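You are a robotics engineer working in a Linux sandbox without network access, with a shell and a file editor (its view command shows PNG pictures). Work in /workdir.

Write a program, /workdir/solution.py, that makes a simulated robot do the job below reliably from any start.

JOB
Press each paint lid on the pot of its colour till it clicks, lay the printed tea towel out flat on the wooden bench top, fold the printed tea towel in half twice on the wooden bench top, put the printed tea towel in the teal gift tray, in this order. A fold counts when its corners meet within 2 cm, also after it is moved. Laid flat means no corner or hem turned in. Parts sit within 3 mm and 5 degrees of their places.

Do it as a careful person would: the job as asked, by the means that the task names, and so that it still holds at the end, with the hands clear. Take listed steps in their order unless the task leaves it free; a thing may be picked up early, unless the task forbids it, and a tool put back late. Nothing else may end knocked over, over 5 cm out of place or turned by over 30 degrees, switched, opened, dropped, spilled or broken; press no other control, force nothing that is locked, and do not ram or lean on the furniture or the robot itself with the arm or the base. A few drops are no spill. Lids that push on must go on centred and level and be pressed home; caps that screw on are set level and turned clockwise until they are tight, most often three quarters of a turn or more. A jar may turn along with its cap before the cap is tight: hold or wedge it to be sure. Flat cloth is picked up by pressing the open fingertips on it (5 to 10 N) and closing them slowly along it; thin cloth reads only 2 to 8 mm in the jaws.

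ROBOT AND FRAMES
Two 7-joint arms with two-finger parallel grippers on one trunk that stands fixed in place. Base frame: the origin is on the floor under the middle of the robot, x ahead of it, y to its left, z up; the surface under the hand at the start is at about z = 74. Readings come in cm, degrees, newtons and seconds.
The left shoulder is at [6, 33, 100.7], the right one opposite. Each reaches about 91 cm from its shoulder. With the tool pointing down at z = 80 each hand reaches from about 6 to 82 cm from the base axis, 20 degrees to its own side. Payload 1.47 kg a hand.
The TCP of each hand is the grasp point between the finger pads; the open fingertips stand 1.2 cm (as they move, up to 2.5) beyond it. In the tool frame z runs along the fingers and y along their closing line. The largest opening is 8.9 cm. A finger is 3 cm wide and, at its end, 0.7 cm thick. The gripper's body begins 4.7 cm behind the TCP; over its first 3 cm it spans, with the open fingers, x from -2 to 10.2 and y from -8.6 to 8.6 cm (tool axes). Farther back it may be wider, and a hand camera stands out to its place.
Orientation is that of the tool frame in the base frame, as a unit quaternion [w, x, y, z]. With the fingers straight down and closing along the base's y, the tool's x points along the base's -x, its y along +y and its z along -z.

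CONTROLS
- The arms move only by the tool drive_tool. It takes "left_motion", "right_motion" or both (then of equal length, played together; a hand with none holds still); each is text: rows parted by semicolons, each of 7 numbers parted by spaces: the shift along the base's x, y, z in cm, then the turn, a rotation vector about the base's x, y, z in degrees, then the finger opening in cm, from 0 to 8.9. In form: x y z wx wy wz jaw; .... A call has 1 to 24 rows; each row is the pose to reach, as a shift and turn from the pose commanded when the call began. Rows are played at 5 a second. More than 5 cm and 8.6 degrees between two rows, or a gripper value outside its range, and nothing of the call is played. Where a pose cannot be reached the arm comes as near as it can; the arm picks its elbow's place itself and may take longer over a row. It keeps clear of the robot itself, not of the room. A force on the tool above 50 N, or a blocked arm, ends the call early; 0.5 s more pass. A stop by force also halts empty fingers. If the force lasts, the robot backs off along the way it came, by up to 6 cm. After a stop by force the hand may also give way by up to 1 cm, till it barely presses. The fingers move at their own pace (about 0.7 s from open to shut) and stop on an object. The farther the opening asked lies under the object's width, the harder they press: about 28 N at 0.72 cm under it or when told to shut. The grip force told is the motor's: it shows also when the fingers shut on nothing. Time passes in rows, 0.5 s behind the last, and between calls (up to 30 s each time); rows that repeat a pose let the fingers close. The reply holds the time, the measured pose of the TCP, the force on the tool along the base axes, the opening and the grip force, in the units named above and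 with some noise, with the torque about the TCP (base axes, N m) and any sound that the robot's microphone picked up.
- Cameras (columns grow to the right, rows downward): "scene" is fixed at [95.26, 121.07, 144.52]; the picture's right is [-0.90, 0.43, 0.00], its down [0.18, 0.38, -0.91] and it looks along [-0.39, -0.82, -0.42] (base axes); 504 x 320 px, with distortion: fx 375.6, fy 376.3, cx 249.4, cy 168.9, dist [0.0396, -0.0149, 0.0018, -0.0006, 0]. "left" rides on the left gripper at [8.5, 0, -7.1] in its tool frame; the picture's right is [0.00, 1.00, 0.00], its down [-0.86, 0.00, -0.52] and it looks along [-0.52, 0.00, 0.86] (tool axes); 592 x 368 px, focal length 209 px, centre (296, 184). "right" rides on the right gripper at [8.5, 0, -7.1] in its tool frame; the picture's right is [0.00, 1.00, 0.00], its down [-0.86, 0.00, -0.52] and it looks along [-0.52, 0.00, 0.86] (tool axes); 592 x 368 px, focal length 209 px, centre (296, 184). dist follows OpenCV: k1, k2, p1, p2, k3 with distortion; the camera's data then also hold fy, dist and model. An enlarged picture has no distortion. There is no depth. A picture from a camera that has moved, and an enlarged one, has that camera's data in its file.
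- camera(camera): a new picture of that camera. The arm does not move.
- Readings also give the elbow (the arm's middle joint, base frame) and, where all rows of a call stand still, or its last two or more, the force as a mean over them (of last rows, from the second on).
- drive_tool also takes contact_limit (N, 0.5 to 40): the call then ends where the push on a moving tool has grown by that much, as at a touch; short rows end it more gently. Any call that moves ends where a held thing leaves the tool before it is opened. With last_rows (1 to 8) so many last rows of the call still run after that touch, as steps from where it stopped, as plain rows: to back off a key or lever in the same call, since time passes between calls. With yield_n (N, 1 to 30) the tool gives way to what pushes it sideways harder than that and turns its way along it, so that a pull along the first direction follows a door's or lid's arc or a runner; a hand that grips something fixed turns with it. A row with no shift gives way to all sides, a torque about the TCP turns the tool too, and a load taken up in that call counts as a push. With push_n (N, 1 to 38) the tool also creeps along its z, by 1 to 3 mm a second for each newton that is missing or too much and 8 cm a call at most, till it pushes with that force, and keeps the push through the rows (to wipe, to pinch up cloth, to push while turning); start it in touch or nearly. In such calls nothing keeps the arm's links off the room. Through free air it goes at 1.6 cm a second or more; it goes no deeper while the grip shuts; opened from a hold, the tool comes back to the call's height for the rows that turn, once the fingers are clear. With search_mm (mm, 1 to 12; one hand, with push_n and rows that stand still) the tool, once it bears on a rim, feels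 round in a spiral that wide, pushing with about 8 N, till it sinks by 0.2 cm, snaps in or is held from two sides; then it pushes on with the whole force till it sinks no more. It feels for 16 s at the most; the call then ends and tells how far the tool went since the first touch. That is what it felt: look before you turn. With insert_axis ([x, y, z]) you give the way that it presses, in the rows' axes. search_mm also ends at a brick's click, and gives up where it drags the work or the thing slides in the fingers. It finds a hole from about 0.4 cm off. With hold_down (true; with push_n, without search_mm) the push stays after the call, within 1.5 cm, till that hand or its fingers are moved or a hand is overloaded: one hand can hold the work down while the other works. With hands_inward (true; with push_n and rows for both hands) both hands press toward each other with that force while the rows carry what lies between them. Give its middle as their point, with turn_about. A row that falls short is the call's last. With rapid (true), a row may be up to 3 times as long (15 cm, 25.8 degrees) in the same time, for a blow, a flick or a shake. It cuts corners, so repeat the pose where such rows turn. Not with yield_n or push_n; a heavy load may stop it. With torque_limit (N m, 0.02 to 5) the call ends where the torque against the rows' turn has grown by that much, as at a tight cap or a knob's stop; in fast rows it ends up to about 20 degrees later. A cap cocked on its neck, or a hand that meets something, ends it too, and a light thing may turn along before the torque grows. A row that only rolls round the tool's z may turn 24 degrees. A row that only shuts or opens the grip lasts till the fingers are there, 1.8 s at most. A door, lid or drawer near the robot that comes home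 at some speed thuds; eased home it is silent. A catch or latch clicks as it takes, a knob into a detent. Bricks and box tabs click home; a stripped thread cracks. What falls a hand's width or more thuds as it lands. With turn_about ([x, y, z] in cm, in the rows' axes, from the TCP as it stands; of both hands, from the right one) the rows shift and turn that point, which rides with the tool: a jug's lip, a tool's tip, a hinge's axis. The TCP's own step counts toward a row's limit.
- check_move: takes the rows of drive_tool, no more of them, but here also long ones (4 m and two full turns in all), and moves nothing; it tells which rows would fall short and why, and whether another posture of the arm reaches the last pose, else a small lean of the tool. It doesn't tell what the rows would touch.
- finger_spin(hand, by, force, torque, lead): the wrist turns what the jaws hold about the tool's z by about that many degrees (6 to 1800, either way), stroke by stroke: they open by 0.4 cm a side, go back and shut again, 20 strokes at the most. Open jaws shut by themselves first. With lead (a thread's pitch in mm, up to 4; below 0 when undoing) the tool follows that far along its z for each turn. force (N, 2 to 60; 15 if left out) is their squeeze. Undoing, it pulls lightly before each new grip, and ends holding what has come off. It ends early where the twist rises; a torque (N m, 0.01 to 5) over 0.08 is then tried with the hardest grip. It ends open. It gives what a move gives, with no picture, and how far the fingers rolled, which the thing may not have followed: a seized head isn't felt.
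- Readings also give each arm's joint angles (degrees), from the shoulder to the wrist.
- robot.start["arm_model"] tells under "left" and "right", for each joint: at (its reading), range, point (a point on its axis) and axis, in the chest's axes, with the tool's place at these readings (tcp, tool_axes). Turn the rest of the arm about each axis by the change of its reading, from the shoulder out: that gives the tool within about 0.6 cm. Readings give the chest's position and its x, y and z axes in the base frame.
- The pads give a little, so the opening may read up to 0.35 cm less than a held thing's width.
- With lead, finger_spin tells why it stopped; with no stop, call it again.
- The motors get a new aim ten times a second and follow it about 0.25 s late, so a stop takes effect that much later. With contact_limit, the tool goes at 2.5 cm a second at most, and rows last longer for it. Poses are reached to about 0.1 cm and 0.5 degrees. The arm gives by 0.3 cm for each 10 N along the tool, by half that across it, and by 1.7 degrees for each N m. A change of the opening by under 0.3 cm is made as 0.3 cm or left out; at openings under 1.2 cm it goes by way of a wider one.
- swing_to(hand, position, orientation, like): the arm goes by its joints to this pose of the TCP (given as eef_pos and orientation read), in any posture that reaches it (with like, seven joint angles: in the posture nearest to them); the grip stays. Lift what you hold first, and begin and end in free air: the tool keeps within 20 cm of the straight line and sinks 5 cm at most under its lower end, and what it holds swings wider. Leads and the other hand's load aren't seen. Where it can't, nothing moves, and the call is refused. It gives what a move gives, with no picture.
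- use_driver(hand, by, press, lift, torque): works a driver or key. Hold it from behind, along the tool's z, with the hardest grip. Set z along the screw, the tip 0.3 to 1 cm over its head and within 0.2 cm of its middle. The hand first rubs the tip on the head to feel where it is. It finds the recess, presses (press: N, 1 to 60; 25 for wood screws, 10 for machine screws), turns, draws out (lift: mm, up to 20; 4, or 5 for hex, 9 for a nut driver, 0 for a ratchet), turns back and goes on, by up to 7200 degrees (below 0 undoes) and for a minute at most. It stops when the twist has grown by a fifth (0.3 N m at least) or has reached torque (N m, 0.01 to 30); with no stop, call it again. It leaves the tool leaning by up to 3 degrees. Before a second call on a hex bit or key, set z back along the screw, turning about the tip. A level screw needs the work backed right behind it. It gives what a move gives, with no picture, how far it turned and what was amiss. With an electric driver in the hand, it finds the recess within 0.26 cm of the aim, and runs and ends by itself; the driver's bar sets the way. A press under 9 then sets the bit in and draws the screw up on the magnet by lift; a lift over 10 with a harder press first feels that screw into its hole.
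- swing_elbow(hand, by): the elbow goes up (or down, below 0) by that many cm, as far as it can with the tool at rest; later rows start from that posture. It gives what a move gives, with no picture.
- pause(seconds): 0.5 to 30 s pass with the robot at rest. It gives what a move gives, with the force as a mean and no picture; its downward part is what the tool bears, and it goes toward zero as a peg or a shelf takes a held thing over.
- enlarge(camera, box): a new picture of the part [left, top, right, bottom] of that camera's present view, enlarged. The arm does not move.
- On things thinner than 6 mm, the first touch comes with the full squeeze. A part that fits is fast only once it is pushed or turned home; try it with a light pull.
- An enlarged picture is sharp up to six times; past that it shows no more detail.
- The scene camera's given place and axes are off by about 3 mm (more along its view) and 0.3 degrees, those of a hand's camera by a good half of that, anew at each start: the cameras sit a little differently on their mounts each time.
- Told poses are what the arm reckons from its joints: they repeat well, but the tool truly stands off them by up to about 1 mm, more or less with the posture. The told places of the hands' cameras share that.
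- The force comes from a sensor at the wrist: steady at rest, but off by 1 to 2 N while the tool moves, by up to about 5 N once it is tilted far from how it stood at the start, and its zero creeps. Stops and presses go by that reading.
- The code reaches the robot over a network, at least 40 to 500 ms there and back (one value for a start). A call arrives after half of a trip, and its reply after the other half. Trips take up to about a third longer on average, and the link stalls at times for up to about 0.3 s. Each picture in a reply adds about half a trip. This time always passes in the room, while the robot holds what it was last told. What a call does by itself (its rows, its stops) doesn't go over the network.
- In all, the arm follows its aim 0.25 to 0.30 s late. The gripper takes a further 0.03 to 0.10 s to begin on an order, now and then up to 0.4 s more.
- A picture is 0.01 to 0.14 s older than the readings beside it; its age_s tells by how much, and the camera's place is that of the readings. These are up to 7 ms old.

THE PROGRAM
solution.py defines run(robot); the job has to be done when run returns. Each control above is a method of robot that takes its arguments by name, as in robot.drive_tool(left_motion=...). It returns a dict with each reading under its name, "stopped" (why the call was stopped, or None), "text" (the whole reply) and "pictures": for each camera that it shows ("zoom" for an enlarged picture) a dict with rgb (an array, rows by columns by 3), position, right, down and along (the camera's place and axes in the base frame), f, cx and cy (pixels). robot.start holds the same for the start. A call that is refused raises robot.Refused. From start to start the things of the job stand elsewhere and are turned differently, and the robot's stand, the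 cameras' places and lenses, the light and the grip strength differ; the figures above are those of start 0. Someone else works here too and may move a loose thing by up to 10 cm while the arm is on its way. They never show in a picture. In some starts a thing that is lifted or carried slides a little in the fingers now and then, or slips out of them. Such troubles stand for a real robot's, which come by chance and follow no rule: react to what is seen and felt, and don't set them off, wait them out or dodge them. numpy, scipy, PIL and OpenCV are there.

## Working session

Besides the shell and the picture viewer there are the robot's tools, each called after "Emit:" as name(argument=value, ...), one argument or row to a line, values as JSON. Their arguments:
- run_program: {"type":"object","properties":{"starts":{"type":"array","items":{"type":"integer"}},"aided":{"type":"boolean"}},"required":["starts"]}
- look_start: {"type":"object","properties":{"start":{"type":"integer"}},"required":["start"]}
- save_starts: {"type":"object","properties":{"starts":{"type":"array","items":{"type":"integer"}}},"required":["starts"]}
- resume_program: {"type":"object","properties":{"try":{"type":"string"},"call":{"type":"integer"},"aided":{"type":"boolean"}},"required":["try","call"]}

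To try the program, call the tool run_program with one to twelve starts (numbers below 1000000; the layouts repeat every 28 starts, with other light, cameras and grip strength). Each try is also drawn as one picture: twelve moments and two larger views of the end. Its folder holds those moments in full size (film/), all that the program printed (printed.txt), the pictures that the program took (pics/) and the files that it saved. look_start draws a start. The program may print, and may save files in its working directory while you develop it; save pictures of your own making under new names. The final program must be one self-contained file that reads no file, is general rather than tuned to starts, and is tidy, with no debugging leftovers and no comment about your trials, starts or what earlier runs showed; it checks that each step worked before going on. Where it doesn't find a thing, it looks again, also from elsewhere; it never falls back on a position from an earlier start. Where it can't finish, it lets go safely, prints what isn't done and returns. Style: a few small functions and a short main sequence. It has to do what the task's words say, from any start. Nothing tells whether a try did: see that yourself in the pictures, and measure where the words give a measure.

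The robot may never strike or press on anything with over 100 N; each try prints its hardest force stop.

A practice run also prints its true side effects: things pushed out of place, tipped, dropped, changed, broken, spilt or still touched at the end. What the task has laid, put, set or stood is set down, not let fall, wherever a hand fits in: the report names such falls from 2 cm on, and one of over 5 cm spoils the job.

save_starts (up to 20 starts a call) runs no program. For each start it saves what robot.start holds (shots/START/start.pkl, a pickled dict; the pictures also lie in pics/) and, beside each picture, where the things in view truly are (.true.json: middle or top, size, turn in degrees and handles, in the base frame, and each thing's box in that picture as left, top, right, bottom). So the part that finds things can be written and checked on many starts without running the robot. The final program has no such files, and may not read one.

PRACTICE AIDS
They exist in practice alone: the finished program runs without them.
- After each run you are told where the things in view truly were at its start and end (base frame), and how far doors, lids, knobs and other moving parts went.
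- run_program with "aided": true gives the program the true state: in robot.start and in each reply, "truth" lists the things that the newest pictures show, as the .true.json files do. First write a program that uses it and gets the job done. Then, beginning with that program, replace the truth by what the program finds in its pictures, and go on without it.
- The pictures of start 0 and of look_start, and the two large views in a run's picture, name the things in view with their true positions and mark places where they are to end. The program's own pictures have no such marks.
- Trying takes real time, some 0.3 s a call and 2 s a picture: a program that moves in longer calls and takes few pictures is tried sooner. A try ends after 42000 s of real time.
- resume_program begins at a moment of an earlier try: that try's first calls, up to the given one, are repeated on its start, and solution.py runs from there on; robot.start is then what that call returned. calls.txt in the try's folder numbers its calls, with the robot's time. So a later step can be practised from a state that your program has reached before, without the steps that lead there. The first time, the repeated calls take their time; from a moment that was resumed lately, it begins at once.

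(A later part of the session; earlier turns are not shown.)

```bash
cd /workdir && cat src/cloth.py
```

```text
X, Y = np.eye(2)
FACING = {"left": 270.0, "right": 90.0}
IN_FILE = {"left": 270.0, "right": 270.0}
BITE, GAP, HEM, INSET, LAYER = 3.0, 1.2, 2.4, 1.5, 0.13
SPAN = SHORT - 2 * INSET
Bite = collections.namedtuple("Bite", "xy out yaw")
Edge = collections.namedtuple("Edge", "across side yaws insets layers length")
NEAR_EDGE = Edge(Y, -1, FACING, {"left": INSET, "right": INSET}, 1, LONG)
LEFT_EDGE = Edge(X, -1, IN_FILE, {"left": 1.8, "right": 4.0}, 2, SHORT)
RIGHT_EDGE = Edge(X, 1, IN_FILE, {"left": 2.0, "right": 4.0}, 4, SHORT / 2)
BITES = {1: (3.0, 3.0, 3.4), 2: (3.2, 4.0, 2.8), 4: (3.6, 4.6, 3.0)}
TILT = 1.0


def right_of(v):
    return vec(v[1], -v[0])


def raised(p, by):
    return p + vec(0, 0, by, 0, 0, 0)


def level_reach(hand, p):
    """The pose, leaning as far as it takes to reach it, but so that both fingertips stay on one level."""
    way = toward(p[3]) * np.sign(toward(p[3]) @ (p[:2] - SHOULDER[hand][:2]))
    p = p.copy()
    for _ in range(15):
        if stretch(hand, p) > 63.8:
            p += vec(0, 0, 0.04, 0, *(2 * way))
    return reachable(hand, p, 64.2)


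def abreast(middle, height, span, yaws=FACING, across=Y, reach=reachable):
    """Poses for both hands; across points from the right one to the left one."""
    return {h: reach(h, pose(middle + SIDE[h] * across * span / 2, TOP + height, yaws[h] + heading(across) - 90)) for h in HANDS}


def over(hand, xy, height, yaw=180.0):
    return {hand: reachable(hand, pose(xy, TOP + height, yaw))}


def carry(bot, *stations, **options):
    """Takes the hands through the stations and makes sure that they got there."""
    stopped = bot.follow({h: [s[h] for s in stations] for h in stations[0]}, **options)["stopped"]
    if stopped or any(norm(bot.pose(h)[:3] - p[:3]) > 2.5 for h, p in stations[-1].items()):
        raise Setback(stopped or "a hand fell short")


class Bench:
    """The bench's near edge, the tray, and the middle of the free lane to the right of it."""

    def __init__(self, bot):
        self.bot = bot
        for xy in ((48, 25), (40, 40), (55, 30), (45, 15)):
            self.post = over("left", xy, 42)
            carry(bot, self.post, jaw=OPEN)
            pic = bot.look("left")
            if self.find_tray(pic):
                break
        else:
            raise Setback("the tray is not to be seen")
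        self.lane = np.clip(0, self.tray[1] - 45, self.tray[1] - 39)
        scene = Scene(pic, TOP, ((10, self.lane - 5), (60, self.lane + 22)))
        self.edge = np.percentile(scene.xy[np.argmax(ndi.binary_opening(scene.wood, iterations=3) | scene.cloth, 0), 0, 0], 50)

    def find_tray(self, *pics):
        """The tray is what shows teal both on the level of its rim and on that of its foot."""
        levels = [(Scene(pic, TOP), Scene(pic, TOP + TRAY_HEIGHT)) for pic in pics]
        teal = ndi.binary_opening(np.any([foot.teal & rim.teal for foot, rim in levels], 0), iterations=2)
        if not teal.any():
            return False
        middle, size, angle = cv2.minAreaRect(np.float32(levels[0][0].xy[largest(ndi.binary_dilation(teal, iterations=20), teal) & teal]))
        log("TRAYSEEN", vec(*middle), vec(*size), angle, TRUTH.get("towel tray", {}).get("top"), TRUTH.get("towel tray", {}).get("yaw"))
        if abs(np.sort(size) - TRAY_SIZE).max() > 2.5:
            return False
        self.tray, self.tray_way = vec(*middle), toward(nearest_turn(angle + 90 * (size[1] > size[0]), 90, 180))
        return True

    def free(self, xy):
        """Whether fingers can come down there, clear of the bench's edge and the tray's walls."""
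        beyond_wall = (abs((xy - self.tray) @ np.array([right_of(self.tray_way), self.tray_way]).T) - TRAY_SIZE / 2).max(-1)
        return (abs(beyond_wall) > 3.5) & (xy[..., 0] > self.edge + 1.5) & (xy[..., 1] > self.lane - 24)

    def see(self, hand, **options):
        return Scene(self.bot.look(hand), near_edge=self.edge, **options)

    def overview(self):
        carry(self.bot, self.post | over("right", (self.edge + 27, self.lane - 8), 34, 90), jaw=OPEN)
        self.find_tray(self.bot.look("left"))
        return self.see("right")

    def corners_below(self, guesses, out, across, layers):
        """Each hand's close view of the corner under it."""
        return {h: self.see(h, z=TOP + 0.1 + LAYER * layers, area=(xy - 9, xy + 9), cell=0.1).corner(out, SIDE[h] * across) for h, xy in guesses.items()}


def pinch(bot, bench, bites, opening, thickness):
    """One fingertip holds the cloth down at the bite; the other comes from farther out, that much lower, and ploughs it up."""
    def touching(bite, jaw):
        height = thickness * (1 - min(jaw, 3) / 6) or 0.3
        return pose(bite.xy + bite.out * jaw / 2, TOP + 0.05 + height, bite.yaw, -bite.out * np.degrees(thickness / max(jaw, 3)))

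    def at(h, jaw):
        hardest = max((raised(touching(bites[h], j), 2) for j in (0, 3, opening)), key=lambda p: stretch(h, p))
        return advance(touching(bites[h], jaw) + level_reach(h, hardest) - hardest, TIP - tip_length(jaw))

    if not all(bench.free(at(h, opening)[:2]) for h in bites):
        raise Setback("no room for the fingers")
    carry(bot, *({h: reachable(h, raised(at(h, opening), z), 64.2) for h in bites} for z in (8, 3.5, 1.5)), jaw=opening)
    zero = {h: bot.force(h)[2] for h in bites}
    carry(bot, {h: at(h, opening) for h in bites}, step=0.4)
    for _ in range(4):
        press = {h: bot.force(h)[2] - zero[h] for h in bites}
        give = {h: vec(0, 0, np.clip((press[h] - 7) / 33, -0.25, 0.6)) for h in bites}
        if min(press.values()) > 1.5:
            break
        bot.play({h: [[*give[h], 0, 0, 0, opening]] for h in bites})
    log("PRESS", press, [bot.state[h + "_ft_torque"] for h in bites])
    if thickness > 0.2:
        zoom(bot, bites, "open")
    bot.play({h: [[*(tcp(at(h, jaw)) - tcp(at(h, opening)) + give[h]), *(rotation(at(h, jaw)) * rotation(at(h, opening)).inv()).as_rotvec(degrees=True), jaw]
                  for jaw in (*np.arange(opening, 1.3, -0.5), 0)] for h in bites})
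    carry(bot, {h: level_reach(h, pose(b.xy, TOP + 2.7 + thickness, b.yaw)) for h, b in bites.items()}, step=1.5)
    return all(bot.width(h) > 0.08 for h in bites)


def release(bot, outs):
    """Opens outward only, so that the hem between the fingers falls flat, and lifts the hands."""
    rows = {}
    for h, out in outs.items():
        way, back = rotation(bot.pose(h)).apply([[0, 1, 0], [0, 0, -1]])
        way *= np.sign(way[:2] @ out)
        rows[h] = [[*(way * jaw / 2 + back * rise), 0, 0, 0, jaw] for jaw, rise in ((1.3, 0), (2, 0), (2.7, 0), (3.4, 0), (3.4, 0.2), (3.4, 2), (3.4, 6))]
    bot.play(rows)


def grip_spots(bench, scene, hand):
    points = scene.xy[ndi.distance_transform_edt(scene.cloth) * scene.cell > 2.6]
    return points[bench.free(points) & (abs(norm(points - SHOULDER[hand][:2]) - 49) < 29) & (SIDE[hand] * (points[:, 1] - bench.lane) > -20)]


def take_anywhere(bot, bench, scene, hand, away_from):
    """Pinches the top layer as far from that point as the hand can."""
    spots = grip_spots(bench, scene, hand)
    if not len(spots):
        raise Setback("the towel is out of reach")
    spot = spots[np.argmax(norm(spots - away_from))]
    yaw = heading(spot - SHOULDER[hand][:2]) + 180
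    if stretch(hand, pose(spot, TOP + 3)) < 63.8:
        yaw = nearest_turn(heading(spot - away_from) + 90, 180, 180)
    for opening in (4.0, 5.5):
        if pinch(bot, bench, {hand: Bite(spot - toward(yaw + 90) * opening / 2, toward(yaw + 90), yaw)}, opening, 0):
            return
    raise Setback("the fingers did not get the towel")


def take_corner(bot, bench, hand, corner):
    """Returns the hand's turn at which the short edge will run toward the other hand."""
    yaw = nearest_turn(heading(corner.short), 180, 180)
    if not pinch(bot, bench, {hand: Bite(corner.xy + corner.short * INSET + corner.long * BITE, -corner.long, yaw)}, BITE + GAP, LAYER):
        raise Setback("the fingers did not get the corner")
    zoom(bot, [hand], "corner")
    return FACING[hand if toward(yaw) @ corner.short > 0 else OTHER[hand]]


def drop_end(bot, hand):
    carry(bot, over(hand, bot.pose(hand), 2.5), step=3)
    release(bot, {hand: 0 * X})


def fetch(bot, bench):
    """The left hand brings the towel into the lane. Returns the right hand's view of it and where it was let go."""
    for offset in (8, -12, 24):
        carry(bot, over("left", bench.tray + (15, offset), 30, 270) | over("right", (bench.edge + 22, bench.lane - 32), 30, 90))
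        scene = bench.see("left", z=TOP + 2)
        if len(grip_spots(bench, scene, "left")):
            break
    take_anywhere(bot, bench, scene, "left", scene.points().mean(0) + (10, 10))
    end = vec(bench.edge + 50, bench.lane + 22)
    carry(bot, over("left", bot.pose("left")[:2] - (4, 4), 36), over("left", (bench.edge + 5, bench.lane + 2), 46))
    carry(bot, over("left", end, 8), step=3.5)
    drop_end(bot, "left")
    carry(bot, bench.post | over("right", (bench.edge + 20, bench.lane + 3), 23, 90), jaw=OPEN)
    scene = bench.see("right")
    log("FETCHED", TW())
    return scene, end


def take_diagonal(bot, bench, scene):
    """The right hand drags the towel up over the bench's edge; its last point is a corner, which the left hand takes once it is the opposite one."""
    scene, end = (scene, scene.points().mean(0)) if len(grip_spots(bench, scene, "right")) else fetch(bot, bench)
    start = vec(bench.edge - 5, min(bench.lane + 10, 0))
    for attempt in range(5):
        take_anywhere(bot, bench, scene, "right", end)
        end = vec(bench.edge + 57, bench.lane - 13)
        carry(bot, over("right", bot.pose("right"), 30), over("right", start, 58))
        carry(bot, over("right", start, 44), over("right", (start + end) / 2, 20), over("right", end, 8), step=4.2)
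        carry(bot, over("right", end - (17, 9), 17))
        bot.raise_elbow("right")
        carry(bot, over("left", start + (17, 0), 23, 270), jaw=OPEN)
        scene = bench.see("left")
        tip = scene.farthest(start - end)
        corners = [c for c in scene.corners() if norm(c.xy - end) > 45]
        log("TIP", attempt, norm(tip - end), [(np.round(c.xy, 1).tolist(), round(c.flaw, 2)) for c in scene.corners(1)], bot.width("right"), DIST(bot.pose("right")), DIST(vec(*tip, TOP)))
        if attempt > 1 and norm(tip - end) > 45:
            corners.append(Corner(tip - right_of(unit(end - tip)) * INSET, unit(end - tip), right_of(unit(end - tip)), 1))
        if corners:
            return take_corner(bot, bench, "left", corners[0])
        carry(bot, bench.post | over("right", end - (10, 0), 6))
        drop_end(bot, "right")
    raise Setback("no two opposite corners found")


def take_short_edge(bot, bench, scene):
    """Laid down by its diagonal the towel shows its other corners; the right hand changes to the one next to the left hand."""
    yaws = {"left": take_diagonal(bot, bench, scene), "right": 90.0}
    span, y, near = norm(bot.pose("left")[:3] - bot.pose("right")[:3]), bench.lane - 3, max(bench.edge + 4, 29)
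    carry(bot, abreast(vec(near + 22, y), 33, span, yaws))
    carry(bot, *(abreast(vec(near + x, y), z, span, yaws) for x, z in ((33, 32), (6, 7), (0, 4.5))), step=4)
    release(bot, {"right": 0 * X})
    hold = bot.pose("left")[:2]
    carry(bot, over("right", hold + (24, -19), 24, 90), jaw=OPEN)
    scene = bench.see("right")
    points = scene.points()[norm(scene.points() - hold) < SHORT + 2]
    ear = points[np.argmax(points @ toward(15))]
    short = unit(hold - ear)
    log("EARS", ear, norm(hold - ear), [(np.round(c.xy, 1).tolist(), round(c.flaw, 2), round(heading(c.short) - heading(short))) for c in scene.corners(1)], DIST(bot.pose("left")), DIST(vec(*ear, TOP)))
    seen = [c for c in scene.corners() if norm(c.xy - ear) < 4 and c.short @ short > 0.8]
    take_corner(bot, bench, "right", seen[0] if seen else Corner(ear, -right_of(short), short, 1))
    return yaws, SPAN


def take_edge(bot, bench, scene, edge):
    """Lifts all layers of that edge by its two ends. Returns how far apart the hands are."""
    across = scene.axis(edge.across)
    out = edge.side * right_of(across)
    ends = {h: scene.corner(out, SIDE[h] * across) for h in HANDS}

    def bites(depth):
        return {h: Bite(ends[h] - SIDE[h] * across * edge.insets[h] - out * depth, out, edge.yaws[h] + heading(across) - 90) for h in HANDS}

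    def above(depth, height):
        return {h: level_reach(h, pose(b.xy, TOP + height, b.yaw)) for h, b in bites(depth).items()}

    for depth in BITES[edge.layers]:
        carry(bot, above(depth, 10), jaw=OPEN)
        ends = bench.corners_below(ends, out, across, edge.layers)
        across = unit(ends["left"] - ends["right"])
        out = edge.side * right_of(across)
        log("ENDS", edge.layers, depth, *ends.values(), TW())
        if across @ edge.across < 0.85 or norm(ends["left"] - ends["right"]) < 21:
            raise Setback("the edge is out of shape")
        held = pinch(bot, bench, bites(depth), depth + GAP, LAYER * edge.layers * (TILT if edge.layers > 1 else 1))
        zoom(bot, HANDS, "up%d" % edge.layers)
        if held and edge.layers > 1:
            carry(bot, above(depth + 3, 7), step=2.5)
            held = not any(bench.see(h, area=(b.xy - 12, b.xy + 12)).covers(b.xy) for h, b in bites(1.8).items())
        log("HELD", edge.layers, held, *[bot.width(h) for h in HANDS], TW())
        if held:
            return norm(bites(0)["left"].xy - bites(0)["right"].xy)
        carry(bot, above(depth - 0.6, 1.5), above(depth - 0.6, 0.25 + LAYER * edge.layers), step=1.5)
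        release(bot, dict.fromkeys(HANDS, out))
    raise Setback("the fingers did not get the whole edge")


def lay_edge(bot, middle, height, span, yaws, across, out, reach=level_reach):
    """Brings the held edge down there, moving outward, and lets it go."""
    goal = abreast(middle - out * HEM, height + 0.25, span, yaws, across, reach)
    carry(bot, *({h: p + vec(*(-back * out), rise, 0, 0, 0) for h, p in goal.items()} for back, rise in ((2, 3), (0, 1.2), (0, 0.4), (0, 0))), step=2.5)
    release(bot, dict.fromkeys(HANDS, out))


def comb_out(bot, bench, yaws, span):
    """Hangs the towel in front of the bench and draws it up over the edge, away from the robot."""
    x, y = bench.edge, bench.lane
    far = max(x + 4, 27) + LONG
    carry(bot, abreast(vec(x + 8, y + 2), 26, span - 1, yaws), abreast(vec(x - 5, y), LONG + 2, span, yaws))
    bot.look("scene"); log("HANG", TW())
    carry(bot, *(abreast(vec(a, y), z, span, yaws) for a, z in ((x - 5, LONG - 10), (x + 26, 7), (far - 8, 4))), step=3.8)
    lay_edge(bot, vec(far, y), 0.9, span, yaws, Y, X, reachable)


def swing_out(bot, bench, yaws, span):
    """Swings the hanging towel's tail away from the robot and lays the rest down toward it."""
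    x, y = max(bench.edge + 3, 26), bench.lane
    far = abreast(vec(x + 42, y), LONG, span, yaws)
    carry(bot, abreast(vec(x + 12, y), 28, span, yaws), {h: p - vec(13, 0, -1, 0, 0, 0) for h, p in far.items()})
    carry(bot, far, abreast(vec(x + 14, y), 9, span, yaws), abreast(vec(x + 8, y), 4, span, yaws))
    lay_edge(bot, vec(x, y), LAYER, span, yaws, Y, -X)


def flatten(bot, bench):
    combed = False
    for turn in range(8):
        scene = bench.overview()
        near = [c for c in scene.corners(0.6) if c.long[0] > 0.85 and abs(c.xy[1] - bench.lane + c.short[1] * SHORT / 2) < 9]
        log("VIEW_flat", turn, scene.lies_flat(), len(near), scene.cloth.sum() * 0.04 / 1680, [(np.round(c.xy, 1).tolist(), round(c.flaw, 2)) for c in scene.corners(1)], TW())
        if scene.lies_flat() or GOOD_ENOUGH(turn):
            return scene
        if len(near) == 2:
            take_edge(bot, bench, scene, NEAR_EDGE)
            (swing_out if combed else comb_out)(bot, bench, FACING, SPAN)
            combed = not combed
        else:
            comb_out(bot, bench, *take_short_edge(bot, bench, scene))
            combed = True
    raise Setback("the towel does not lie flat")


def fold(bot, bench, scene, edge, farthest):
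    """Turns the edge over onto the opposite one, having drawn that back to the farthest place that suits."""
    across = scene.axis(edge.across)
    way = right_of(across)
    tails = {h: scene.corner(way, SIDE[h] * across) for h in HANDS}
    span = take_edge(bot, bench, scene, edge)
    span = SPAN if edge.layers == 1 else span
    drag = way * max(0, (tails["left"] + tails["right"]) @ edge_way(edge) / 2 - farthest)
    tails = {h: xy - drag for h, xy in tails.items()}
    high = edge.length / 2 - BITE

    def goal():
        return np.mean([tails[h] - SIDE[h] * across * edge.insets[h] for h in HANDS], 0)

    arc = (edge.length / 2 + (0.45 * high if drag.any() else 1), high), (edge.length / 2 - 2, high - 1.5), (HEM + 6, 7)
    carry(bot, *(abreast(goal() - way * back, height, span, edge.yaws, across) for back, height in arc), step=3)
    seen = bench.corners_below(tails, way, across, edge.layers)
    log("TAILS", edge.layers, *tails.values(), *seen.values(), span, TW())
    if abs(norm(seen["left"] - seen["right"]) - norm(tails["left"] - tails["right"])) > 4:
        raise Setback("the lower half is out of shape")
    tails, across = seen, unit(seen["left"] - seen["right"])
    lay_edge(bot, goal(), 2 * LAYER * edge.layers, span, edge.yaws, across, right_of(across))
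    carry(bot, abreast(goal() - way * HEM, 10, span, edge.yaws, across), jaw=OPEN)
    after = bench.corners_below(tails, way, across, 2 * edge.layers)
    log("LAID", edge.layers, *after.values(), TW())
    scene = bench.overview()
    log("VIEW_fold", edge.layers, cv2.minAreaRect(np.float32(scene.points())), TW())
    return scene


def edge_way(edge):
    return right_of(edge.across)


def put_in_tray(bot, bench, scene):
    span = take_edge(bot, bench, scene, RIGHT_EDGE)
    left, right = (bot.pose(h)[:2] for h in HANDS)
    width, angle = SHORT / 2, heading(left - right)
    lift = (left + right) / 2 + toward(angle + 90) * 7

    def in_tray(ahead):
        return bench.tray + right_of(bench.tray_way) * (ahead - 0.6) + bench.tray_way * 0.5

    turn = heading(bench.tray_way) - angle
    carry(bot, abreast(lift, width - 2, span, IN_FILE, toward(angle)),
          *(abreast(lift + (in_tray(-width / 2) - lift) * k, width + 4, span, IN_FILE, toward(angle + turn * min(1, 1.5 * k))) for k in np.linspace(0, 1, 10)), step=4)
    log("TRAYAGAIN", bench.find_tray(bot.look("left"), bot.look("right")), TW())
    bot.look("scene")
    carry(bot, *(abreast(in_tray(ahead), height, span, IN_FILE, bench.tray_way) for ahead, height in ((-width / 2, width + 3), (1 - width / 2, width - 2), (width / 2 - 6, 5))), step=2.5)
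    lay_edge(bot, in_tray(width / 2), 0.4 + 4 * LAYER, span, IN_FILE, bench.tray_way, right_of(bench.tray_way))
    carry(bot, over("left", bench.tray + (0, 2), 24, 270) | over("right", (bench.edge + 15, bench.lane - 5), 24, 270), jaw=OPEN)
    scene = bench.see("left", z=TOP + 1)
    log("VIEW_tray", cv2.minAreaRect(np.float32(scene.points())), TW())


def let_go(bot, bench):
    """Lays down in the lane whatever the hands still hold."""
    if any(bot.jaw[h] == 0 and bot.width(h) > 0.08 for h in HANDS):
        span = np.clip(norm(bot.pose("left")[:3] - bot.pose("right")[:3]), 18, 30)
        bot.follow({h: [reachable(h, raised(bot.pose(h), max(0, TOP + 14 - bot.pose(h)[2])))] for h in HANDS})
        for ahead, height in ((10, 40), (30, 4)):
            bot.follow({h: [p] for h, p in abreast(vec(bench.edge + ahead, bench.lane + 3), height, span).items()})
    bot.fingers(HANDS, 4)
    bot.follow({h: [reachable(h, raised(bot.pose(h), max(0, TOP + 14 - bot.pose(h)[2])))] for h in HANDS})


def pack_towel(bot, bench):
    scene = flatten(bot, bench)
    scene = fold(bot, bench, scene, NEAR_EDGE, max(bench.edge + 3, 32) + LONG / 2)
    scene = fold(bot, bench, scene, LEFT_EDGE, max(17, 19.5 + SHORT / 2 - bench.tray[1]))
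    put_in_tray(bot, bench, scene)
```

```bash
cd /workdir && cat src/clothsee.py src/base.py
```

```text
LONG, SHORT = 48.0, 35.0
STARS = np.array([(2.67 + 10.67 * i, 3.5 + 7 * j) for i in range(2) for j in range(2)])
HEARTS = np.array([(8, 7), (8, 14), (18.67, 7)])
TRAY_SIZE, TRAY_HEIGHT = vec(22.5, 30), 3.5
BENCH_AREA = (10, -70), (105, 75)
Corner = collections.namedtuple("Corner", "xy long short flaw")


def largest(mask, weight=None):
    """The connected part of the mask that holds the most weight."""
    parts, count = ndi.label(mask)
    totals = ndi.sum(mask if weight is None else weight, parts, range(1, count + 1))
    return parts == 1 + np.argmax(totals) if count and max(totals) > 0 else mask & False


class Scene(Plan):
    """Wood, tray and towel as one picture shows them on the level z."""

    def __init__(self, pic, z=TOP + 0.2, area=BENCH_AREA, cell=0.2, near_edge=0.0):
        super().__init__(pic, z, *area, cell)
        r, g, b = np.moveaxis(np.log(cv2.GaussianBlur(self.rgb, (0, 0), 0.8) + 5), -1, 0)
        self.clear = self.seen & (np.maximum(r, b) > 4.3)
        self.wood = self.clear & (r - b > 0.24) & (r - g < 0.45)
        self.teal = self.seen & (g - r > 0.35) & (b - g < 0.3)
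        stars = self.clear & (b - g > 0.2) & (b - r > 0.3) & (g - r < 1.3 * (b - g))
        hearts = self.clear & (r - g > 0.4) & (r - g > 2.8 * (g - b))
        warmth, blue = (np.median(v[self.wood]) if self.wood.any() else 0 for v in (r - b, b))
        pale = self.clear & (r - b < warmth - 0.12) & ((warmth - r + b).clip(max=0.4) + b - blue > 0.8) & (g - r < 0.2)
        cloth = ndi.binary_closing((pale | stars | hearts) & (self.xy[..., 0] > near_edge), iterations=2)
        self.cloth = ndi.binary_fill_holes(largest(ndi.binary_opening(cloth, iterations=2), stars))
        self.stars, self.hearts = self.middles(stars), self.middles(hearts)

    def middles(self, marks):
        _, _, stats, middles = cv2.connectedComponentsWithStats(np.uint8(marks & self.cloth))
        return self.low + self.cell * middles[1:, ::-1][stats[1:, -1] * self.cell ** 2 > 1.3]

    def points(self):
        if self.cloth.sum() * self.cell ** 2 < 4:
            raise Setback("the towel is not to be seen")
        return self.xy[self.cloth]

    def farthest(self, direction):
        return self.points()[np.argmax(self.points() @ direction)]

    def axis(self, near):
        """The way of the outline's sides that is nearest to this one."""
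        return toward(nearest_turn(cv2.minAreaRect(np.float32(self.points()))[2], heading(near), 90))

    def at(self, mask, xy):
        return ndi.map_coordinates(mask, ((np.atleast_2d(xy) - self.low) / self.cell).T, order=0)

    def covers(self, xy):
        return self.cloth[norm(self.xy - xy) < 1].mean() > 0.5

    def corner(self, u, v, near=None):
        """The corner of the outline between the sides that face u and v."""
        points = self.points()
        points = points[norm(points - (self.farthest(u + v) if near is None else near)) < 3.5]
        return u * np.percentile(points @ u, 98) + v * np.percentile(points @ v, 98)

    def frames(self):
        """For each star, taken as a corner star, the corner that the print implies and the ways of its long and short edge."""
        for star, heart, turn in itertools.product(self.stars, self.hearts, (1, -1)):
            if 5.2 < norm(heart - star) < 7.4:
                angle = heading(heart - star) - turn * heading(HEARTS[0] - STARS[0])
                axes = np.array([toward(angle), toward(angle + 90 * turn)])
                pairs = [(due, min(seen - star, key=lambda mark: norm(mark - due)))
                         for marks, seen in ((STARS[1:], self.stars), (HEARTS, self.hearts)) for due in (marks - STARS[0]) @ axes]
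                angle += np.mean([nearest_turn(heading(mark) - heading(due), 0) for due, mark in pairs if norm(mark - due) < 1.7])
                axes = np.array([toward(angle), toward(angle + 90 * turn)])
                yield star - STARS[0] @ axes, axes

    def flaw(self, xy, axes):
        """How much the outline differs from a square corner here; the tip weighs most."""
        spots = np.mgrid[-3:5:0.25, -3:5:0.25].reshape(2, -1).T
        depth, places = spots.min(1), xy + spots @ axes
        wrong = np.where(depth > 0, ~self.at(self.cloth, places), self.at(self.cloth | ~self.seen, places))
        return np.sum(wrong * (abs(depth) > 0.6) / (1 + norm(spots) / 2)) / 16

    def corners(self, limit=0.25):
        """The towel's own corners that lie open on the bench."""
        found = []
        for c in sorted((Corner(xy, *axes, self.flaw(xy, axes)) for xy, axes in self.frames()), key=lambda c: c.flaw):
            if c.flaw < limit and all(norm(c.xy - f.xy) > 6 for f in found):
                found.append(c._replace(xy=self.corner(-c.long, -c.short, c.xy)))
        return found

    def lies_flat(self):
        corners = [c.xy for c in self.corners()]
        if len(corners) != 4:
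            return False
        sides = sorted(itertools.combinations(corners, 2), key=lambda ends: norm(ends[0] - ends[1]))[:4]
        gaps = ndi.distance_transform_edt(~self.cloth) * self.cell
        return all(norm(a - b) > full - 2 and self.at(gaps, np.linspace(a, b)).max() < 1.6 for (a, b), full in zip(sides, (SHORT, SHORT, LONG, LONG)))
import collections
import contextlib
import itertools

import cv2
import numpy as np
from scipy import ndimage as ndi
from scipy.spatial.transform import Rotation as Rot

HANDS = ("left", "right")
OTHER = {"left": "right", "right": "left"}
SIDE = {"left": 1.0, "right": -1.0}
SHOULDER = {"left": np.array([6.0, 33.0, 100.7]), "right": np.array([6.0, -33.0, 100.7])}
OPEN = 8.9
TOP = 74.0
TIP = 2.45
DOWN = Rot.from_matrix(np.diag([-1.0, 1.0, -1.0]))


def vec(*a):
    return np.array(a, float)


def norm(v):
    return np.linalg.norm(v, axis=-1)


def unit(v):
    return v / max(norm(v), 1e-9)


def heading(v):
    return np.degrees(np.arctan2(v[1], v[0]))


def toward(angle):
    return vec(np.cos(np.radians(angle)), np.sin(np.radians(angle)))


def nearest_turn(angle, near, period=360):
    return near + (angle - near + period / 2) % period - period / 2


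def tip_length(jaw):
    """How far the fingertips stand beyond the TCP at this opening."""
    return np.sqrt(5.5 ** 2 - (jaw / 2 - 0.9) ** 2) - 3.0


def pose(xy, z, yaw=180.0, lean=(0.0, 0.0)):
    """Fingertip place, turn about the tool and the lean of the fingers (degrees toward base x and y)."""
    return vec(xy[0], xy[1], z, yaw, lean[0], lean[1])


def rotation(p):
    return Rot.from_rotvec([p[5], -p[4], 0], degrees=True) * Rot.from_euler("z", p[3], degrees=True) * DOWN


def pointing(p):
    tilt = np.radians(norm(p[4:]))
    return vec(*(unit(p[4:]) * np.sin(tilt)), -np.cos(tilt))


def advance(p, distance):
    return p + vec(*(distance * pointing(p)), 0, 0, 0)


def tcp(p):
    return advance(p, -TIP)[:3]


def stretch(hand, p):
    """Distance from shoulder to wrist; the straight arm spans 64.9 cm."""
    z = pointing(p)
    v = p[:3] - (24.7 + TIP) * z - SHOULDER[hand]
    return np.hypot(v @ z, norm(v - (v @ z) * z) - 7.6)


def reachable(hand, p, limit=62.5):
    """The pose, leaning toward or away from the shoulder as far as it takes to reach it."""
    p = p.copy()
    out = p[:2] - SHOULDER[hand][:2]
    p[4:] -= unit(out) * max(0, 19 - norm(out) - 0.5 * (p[2] - TOP)) / 0.3
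    for _ in range(40):
        if stretch(hand, p) > limit:
            p[4:] += 2 * unit(out)
    return p


class Setback(Exception):
    """A step did not work; the scene has to be looked at again."""


class Bot:
    def __init__(self, robot):
        self.robot = robot
        self.state = robot.start
        self.jaw = {h: min(OPEN, robot.start[h + "_width"]) if robot.start[h + "_finger_force"] < 3 else 0.0 for h in HANDS}

    def pose(self, h):
        w, x, y, z = self.state[h + "_orientation"]
        turn = Rot.from_quat([x, y, z, w])
        z = turn.apply([0, 0, 1])
        lean = unit(z[:2]) * np.degrees(np.arccos(np.clip(-z[2], -1, 1)))
        ahead = (Rot.from_rotvec([lean[1], -lean[0], 0], degrees=True).inv() * turn).apply([-1, 0, 0])
        tip = vec(*self.state[h + "_eef_pos"]) + TIP * z
        wound = 180 + SIDE[h] * self.state[h + "_joint angles"][6] + heading(tip - SHOULDER[h])
        return pose(tip, tip[2], nearest_turn(heading(ahead), wound), lean)

    def force(self, h):
        return vec(*self.state[h + "_wrist_force"])

    def width(self, h):
        return self.state[h + "_width"]

    def heard(self, *sounds):
        return any(s in line for line in self.state["text"].splitlines() if line.startswith("heard") for s in sounds)

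    def play(self, rows, **options):
        text = {h + "_motion": "; ".join(" ".join("%.3f" % v for v in r) for r in rs) for h, rs in rows.items()}
        self.state = self.robot.drive_tool(**text, **options)
        self.jaw.update({h: rs[-1][6] for h, rs in rows.items()})
        return self.state

    def follow(self, paths, jaw=None, step=4.5, turn=8.0, **options):
        """Move the hands together through their lists of poses."""
        dense = {h: [self.pose(h)] for h in paths}
        count = 0
        for goals in zip(*paths.values()):
            legs = {h: (dense[h][-1], g) for h, g in zip(paths, goals)}
            n = int(max(max(norm(b[:3] - a[:3]) / step, norm(tcp(b) - tcp(a)) / 4.7, norm(b[3:] - a[3:]) / turn) for a, b in legs.values())) + 1
            while max((rotation(a + (b - a) * (i + 1) / n) * rotation(a + (b - a) * i / n).inv()).magnitude() for a, b in legs.values() for i in (0, n - 1)) > np.radians(turn + 0.4):
                n += 1
            for h, (a, b) in legs.items():
                dense[h] += [a + (b - a) * i / n for i in range(1, n + 1)]
            count += n
        jaws = jaw if isinstance(jaw, dict) else dict.fromkeys(paths, jaw)
        for first in range(0, count, 24):
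            rows = {}
            for h, ps in dense.items():
                j = self.jaw[h] if jaws.get(h) is None else jaws[h]
                rows[h] = [[*(tcp(p) - tcp(ps[first])), *(rotation(p) * rotation(ps[first]).inv()).as_rotvec(degrees=True), j] for p in ps[first + 1:first + 25]]
            if self.play(rows, **options)["stopped"]:
                break
        return self.state

    def go(self, h, *poses, **kw):
        return self.follow({h: poses}, **kw)

    def settle(self, h, goal):
        for _ in range(4):
            if norm(self.pose(h)[:2] - goal[:2]) > 0.04:
                self.go(h, goal)

    def shift(self, h, by, **kw):
        return self.go(h, self.pose(h) + vec(*by, 0, 0, 0), **kw)

    def fingers(self, hands, *jaws, **options):
        return self.play({h: [[0, 0, 0, 0, 0, 0, j] for j in jaws] for h in hands}, **options)

    def raise_elbow(self, h):
        with contextlib.suppress(self.robot.Refused):
            self.state = self.robot.swing_elbow(hand=h, by=10)

    def look(self, cam, box=None):
        if box is None:
            return self.robot.camera(camera=cam)["pictures"][cam]
        return self.robot.enlarge(camera=cam, box=[int(round(b)) for b in box])["pictures"]["zoom"]
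```

```bash
cd /workdir && cat src/geom.py src/dev.py src/devcloth.py src/e9.py tools/mk.sh tools/cs.py tools/seq.py tools/common.py tools/pv.py
```

```text
def project(pic, points):
    d = np.asarray(points, float) - pic["position"]
    depth = np.maximum(d @ pic["along"], 1e-3)
    return np.stack([pic["cx"] + pic["f"] * (d @ pic["right"]) / depth,
                     pic["cy"] + pic["f"] * (d @ pic["down"]) / depth], -1) - 0.5


def locate(pic, pixels, z):
    """Where the rays of these pixels meet the level plane at height z."""
    px = np.asarray(pixels, float) + 0.5
    ray = (pic["along"] + (px[..., :1] - pic["cx"]) / pic["f"] * pic["right"]
           + (px[..., 1:] - pic["cy"]) / pic["f"] * pic["down"])
    return pic["position"] + ray * (z - pic["position"][2]) / np.minimum(ray[..., 2:], -1e-3)


def sample(image, pixels):
    px = np.float32(pixels)
    return cv2.remap(image, px[..., 0], px[..., 1], cv2.INTER_LINEAR)


def lab(rgb):
    return cv2.cvtColor(np.float32(rgb) / 255, cv2.COLOR_RGB2Lab)


class Plan:
    """A picture redrawn as seen from above on the level z; rows run along x, columns along y."""

    def __init__(self, pic, z, low, high, cell):
        self.low, self.cell = np.asarray(low, float), cell
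        x, y = np.meshgrid(*(np.arange(a, b, cell) for a, b in zip(low, high)), indexing="ij")
        self.xy = np.dstack([x, y])
        px = project(pic, np.dstack([x, y, np.full(x.shape, z)]))
        self.rgb = sample(np.float32(pic["rgb"]), px)
        self.seen = sample(np.ones(pic["rgb"].shape[:2], np.float32), px) > 0.99

    def around(self, image, radius):
        """The image's values at this distance from each cell, in 16 directions."""
        shifts = [toward(a) * radius / self.cell for a in np.arange(16) * 22.5]
        return np.array([cv2.warpAffine(image, np.float32([[1, 0, -v], [0, 1, -u]]), image.shape[1::-1]) for u, v in shifts])

    def peaks(self, score, least, apart):
        """Cells where the score peaks, the best one last."""
        top = (score == ndi.maximum_filter(score, int(2 * apart / self.cell))) & (score > least)
        return sorted(zip(*np.nonzero(top)), key=lambda i: score[i])


def maximise(score, guess, spread, rounds=12, count=300):
    """Cross-entropy search; score rates a whole array of candidates at once."""
    random = np.random.default_rng(0)
    best, cover = np.asarray(guess, float), np.diag(np.square(spread, dtype=float))
    for _ in range(rounds):
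        tries = np.vstack([best, random.multivariate_normal(best, cover, count)])
        elite = tries[np.argsort(-score(tries))[:count // 8]]
        cover = 0.3 * cover + 0.7 * np.cov(elite.T)
        best = elite[0]
    return best


import os as _os, time as _time, json as _json, traceback as _tb
try:
    START = int(_os.getcwd().split("start")[-1].split("_")[0])
except ValueError:
    START = -1
TRUTH = {}
CAP = [4200]


def log(*a):
    a = [np.round(x, 2).tolist() if isinstance(x, (np.ndarray, float, np.floating)) else x for x in a]
    if START < 0:
        print(*a)
        return
    with open("log.txt", "a") as f:
        print(*a, file=f)


class Spy:
    """Logs every call."""
    def __init__(self, robot):
        self._r = robot
        self.start = robot.start
        self.n = 0
        self.k = 0
        self.t0 = _time.time()
        TRUTH.update({t["name"]: t for t in robot.start.get("truth", [])})
        self.Refused = robot.Refused

    def __getattr__(self, name):
        f = getattr(self._r, name)

        def call(**kw):
            if _time.time() - self.t0 > CAP[0]:
                raise TimeoutError("cap")
            try:
                rep = f(**kw)
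            except Exception as e:
                log("EXC", name, kw, repr(e))
                raise
            self.n += 1
            TRUTH.update({t["name"]: t for t in rep.get("truth", [])})
            head = "#%d [%.0f]" % (self.n, _time.time() - self.t0)
            if name in ("camera", "enlarge"):
                tw = {t["name"]: t for t in rep.get("truth", [])}.get("printed tea towel", {})
                log(head, "PIC", self.k, *kw.values(), tw.get("own_corners", ""), tw.get("lies_open", ""), tw.get("top_z", ""))
                if "truth" in rep:
                    _json.dump(rep["truth"], open("truth%03d.json" % self.k, "w"))
                self.k += 1
            elif "time_s" in rep:
                b = Bot.__new__(Bot); b.state = rep
                hs = [h for h in HANDS if h + "_motion" in kw or kw.get("hand") == h]
                known = ("eef_pos", "orientation", "wrist_force", "ft_torque", "width", "finger_force", "joint angles", "elbow", "mean force", "joints allow")
                extra = [l for l in rep["text"].split("\n") if not l.startswith(("chest", "time_s", "stopped")) and not any(k in l.split(":")[0] for k in known)]
                log(head, "t=%.1f" % rep["time_s"], "" if name == "drive_tool" else name,
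                    *["%s n=%d %s F%s w%.2f j7=%d |" % (h[0], kw.get(h + "_motion", "").count(";") + 1, np.round(b.pose(h), 2).tolist(), b.force(h).tolist(), b.width(h), rep[h + "_joint angles"][6]) for h in hs],
                    {k: v for k, v in kw.items() if "motion" not in k} or "", (rep["stopped"] or "")[:160], extra or "")
            return rep
        return call


def TW():
    t = TRUTH.get("printed tea towel", {})
    return "TW %s %s top %s" % (t.get("own_corners"), t.get("lies_open"), t.get("top_z"))


def DIST(p):
    return norm(np.array(TRUTH.get("printed tea towel", {}).get("own_corners", [[0, 0, 0]])) - p[:3]).round(1)


def zoom(bot, hands, tag):
    for h in hands:
        bot.look(h, (166, 130, 426, 292))
    log("Z_" + tag, *[bot.width(h) for h in hands])


def GOOD_ENOUGH(turn):
    return turn >= 3 and TRUTH.get("printed tea towel", {}).get("lies_open", 0) >= 0.93

STARTS = [1, 4, 7, 13, 20, 24, 25, 27, 2, 18, 32, 53]

def main(robot):
    global TILT
    bot = Bot(Spy(robot))
    k = STARTS.index(START) if START in STARTS else 0
    TILT = [1.0, 1.5][k % 2]
    for n in (2, 4):
        BITES[n] = BITES[n][k // 2 % 3:] + BITES[n][:k // 2 % 3]
    log("VARIANT", TILT, BITES)
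    bench = Bench(bot)
    log("BENCH", bench.edge, bench.lane, TRUTH["wooden bench top"]["top"][0] - 40)
    paints = PaintSet(bot)
    if any(t["centre"][1] > bench.lane - 23 for n, t in TRUTH.items() if "paint lid" in n):
        paints.survey(COLOURS)
    for colour in [c for c, p in paints.lids.items() if p[1] > bench.lane - 23]:
        for yaw in (180, 180, 260):
            try:
                shut_pot(bot, paints, colour, yaw)
                break
            except Setback as trouble:
                log("SETBACK", colour, trouble)
                paints.lids.pop(colour, None)
    for _ in range(4):
        try:
            pack_towel(bot, bench)
            break
        except Setback as trouble:
            log("SETBACK", trouble, [f.name for f in _tb.extract_tb(trouble.__traceback__)][2:])
            let_go(bot, bench)


def run(robot):
    try:
        main(robot)
    except Exception:
        log(_tb.format_exc())
#!/bin/sh
cd /workdir/src && cat base.py geom.py dev.py lidsee.py lids.py clothsee.py devcloth.py cloth.py $1.py > ../solution.py
import sys,re,glob
# cs.py RUN [starts] : one-line story of each cloth run
for d in sorted(glob.glob(f'/workdir/runs/{sys.argv[1]}_start*'),key=lambda d:int(d.split('start')[-1].split('_')[0])):
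    if len(sys.argv)>2 and d.split('start')[-1] not in sys.argv[2].split(','): continue
    out=[];t=0
    for l in open(d+'/log.txt'):
        m=re.search(r' t=([\d.]+)',l)
        if m: t=int(float(m.group(1)))
        w=l.split()
        if not w: continue
        if w[0]=='TIP': out.append('T%.0f'%float(w[2]))
        if w[0]=='FETCHED': out.append('@%d F'%t)
        if w[0]=='Z_corner': out.append('c'+w[1])
        if w[0]=='EARS': out.append('E%.0f'%float(w[3]))
        if w[0]=='VIEW_flat' and float(w[4])>0.3: out.append('@%d V(%s n%s %s)'%(t,w[2][0],w[3],w[-3] if w[-3]!='None' else w[4]))
        if w[0]=='HELD': out.append('H%s%s(%s %s)'%(w[1],w[2][0],w[3],w[4]))
        if w[0] in('VIEW_fold','VIEW_tray'):
            m=re.search(r'TW (\[\[.*\]\])',l); e=''
            if m:
                import numpy as np; c=np.array(eval(m.group(1))); D=np.linalg.norm(c[:,None]-c,axis=2)
                e='%.1f'%D.max() if D.max()<20 else '%.1f,%.1f'%tuple(np.sort(D[np.triu_indices(4,1)])[:2])
            out.append('@%d %s[%s]'%(t,w[0][5:].upper()+(w[1] if w[0]=='VIEW_fold' else ''),e))
        if w[0]=='SETBACK': out.append('@%d !%s!'%(t,' '.join(w[1:]).split('[')[0][:50]))
        if w[0] in('NOTE',): out.append(' '.join(w[1:]))
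        if 'Error' in w[0]: out.append('@%d '%t+l.strip()[:80])
    print(d.split('start')[-1]+':',' '.join(out))
# seq.py RUN starts keys cols scale : for each start, pictures before the KEY lines (key[:off[:nth]])
import sys; sys.path.insert(0,'/workdir/tools')
from stage import *
run,starts,keys,cols,scale=sys.argv[1:6]
ims=[];lab=[]
for s in starts.split(','):
    d=f'/workdir/runs/{run}_start{s}' if run!='-' else glob.glob(f'/workdir/runs/{s}_*')[0]
    for k in keys.split(','):
        a=k.split(':'); f=picbefore(d,a[0],*map(int,a[1:]))
        ims.append(cv2.resize(cv2.imread(f),(592,368),interpolation=cv2.INTER_AREA) if f else np.zeros((368,592,3),np.uint8)); lab.append(s+' '+k)
mont(ims,int(cols),'/workdir/tmp/a.png',lab,float(scale))
import sys,json,glob,os,pickle,cv2,numpy as np
sys.path.insert(0,'/workdir/tools')
from mont import mont
def loadpic(f):
    p=json.load(open(f[:-4]+'.json'))
    for k in ('position','right','down','along'): p[k]=np.array(p[k],float)
    p['rgb']=cv2.imread(f)[:,:,::-1].copy(); p['file']=f
    return p
def runpics(r):
    return [loadpic(f) for f in sorted(glob.glob(f'/workdir/runs/{r}/pics/*.png')) if not os.path.basename(f).startswith('000')]
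def start(s): return pickle.load(open(f'/workdir/shots/{s}/start.pkl','rb'))
def truth(s): return {t['name']:t for t in json.load(open(f'/workdir/shots/{s%28}/pics/000_scene.true.json'))['things']}
def src(*names):
    g={}
    exec(''.join(open(f'/workdir/src/{n}.py').read() for n in names),g)
    return g
import sys,glob,os
sys.path.insert(0,'/workdir/tools')
from mont import mont
# usage: pv.py cols scale run:idx,idx ...   (idx among the program's own pictures)
cols,scale=int(sys.argv[1]),float(sys.argv[2]); fs=[];lab=[]
for a in sys.argv[3:]:
    r,_,ix=a.partition(':')
    ps=[p for p in sorted(glob.glob(f'/workdir/runs/{r}/pics/*.png')) if not os.path.basename(p).startswith('000')]
    idx=range(len(ps)) if not ix else [int(i) for i in ix.split(',')]
    for i in idx: fs.append(ps[i]); lab.append(f'{r}:{i} '+os.path.basename(ps[i])[:-4])
mont(fs,cols,'/workdir/tmp/a.png',lab,scale)
```

```bash
cd /workdir && python tools/cs.py 012; nproc; free -g
```

```text
1: @45 F T59 @88 !the towel is out of reach ! T48 T49 c0.24 E20 c0.29 @189 !stopped in row 5 (left hand): the held thing left ! T49 T36 T40 T53 c0.24 E26 c0.24 @382 TimeoutError: cap
2: @95 V(F n0 0.21) @130 F T53 T54 @210 !the towel is out of reach ! @216 V(F n0 0.38) T48 T52 T51 c0.23 E30 c0.12 @354 !stopped in row 11 (right hand): the held thing lef! @366 V(F n0 0.28) T53 T52 @453 TimeoutError: cap
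4: @21 !the towel is out of reach ! @39 !the towel is out of reach ! @58 !the towel is out of reach ! @77 !the towel is out of reach !
7: @41 F T54 T45 @118 !the towel is out of reach ! T45 @168 !the towel is out of reach ! @174 V(F n0 0.34) T48 c0.25 E26 c0.25 @249 V(F n2 0.98) H1T(0.29 0.21) @279 V(F n2 0.9) H1T(0.32 0.21) @309 V(F n2 0.99) H1T(0.29 0.25) @339 FOLD1[1.2,4.9] @343 !no room for the fingers ! @350 V(F n0 0.49) T45 @384 !the towel is out of reach !
13: @23 !the towel is out of reach ! @37 !the towel is out of reach ! @52 !the towel is out of reach ! @67 !the towel is out of reach !
18: @109 F T22 T32 @185 !the towel is out of reach ! T39 T53 T51 c0.19 E26 c0.19 @337 !stopped in row 8 (left hand): the arm was blocked ! @353 V(F n0 0.47) T36 @415 TimeoutError: cap
20: @42 F T52 @93 !stopped in row 13 (right hand): the held thing lef! T50 @137 !the towel is out of reach ! @143 V(F n0 0.31) T50 @180 !the towel is out of reach ! @186 V(F n1 0.42) T47 T51 @257 !the towel is out of reach !
24: @47 F T50 @83 !the towel is out of reach ! T49 @129 !the towel is out of reach ! T49 @174 !the towel is out of reach ! T54 T49 @254 !the towel is out of reach !
25: @44 F T47 T48 c0.2 E31 c0.29 @153 V(F n2 0.99) H1T(0.23 0.23) @180 V(F n2 0.91) H1T(0.23 0.23) @209 V(T n2 1.0) H1T(0.17 0.2) @236 FOLD1[0.5,1.0] @240 !the towel is not to be seen ! @247 V(F n0 0.52) T41 T53 T50 c0.2 E24 c0.23 @389 V(F n0 0.63) T50 c0.23 @434 TimeoutError: cap
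27: @55 F T51 c0.19 E37 c0.25 @135 V(F n0 0.85) T51 T50 T49 c0.25 E25 c0.25 @292 V(F n2 0.89) @298 !no room for the fingers ! @305 V(F n2 0.89) @310 !no room for the fingers ! @316 V(F n2 0.89) @321 !no room for the fingers ! @327 V(F n2 0.89) @332 !no room for the fingers !
32: @10 V(F n0 0.21) @55 F T51 c0.27 E29 c0.27 @143 V(F n2 0.8) H1T(0.24 0.19) @178 V(F n2 0.88) H1T(0.24 0.24) @214 V(T n2 1.0) H1T(0.27 0.19) @236 !the lower half is out of shape ! @253 V(F n0 0.54) T47 T51 T50 c0.27 E27 c0.19 @413 TimeoutError: cap
53: @48 F T56 T49 T55 @151 !stopped in row 2 (left hand): the held thing left ! T49 T43 T44 T43 T49 c0.2 E22 c0.2 @389 V(F n1 0.77) @418 TimeoutError: cap
2
               total        used        free      shared  buff/cache   available
Mem:               3           0           3           0           0           3
Swap:              0           0           0
```

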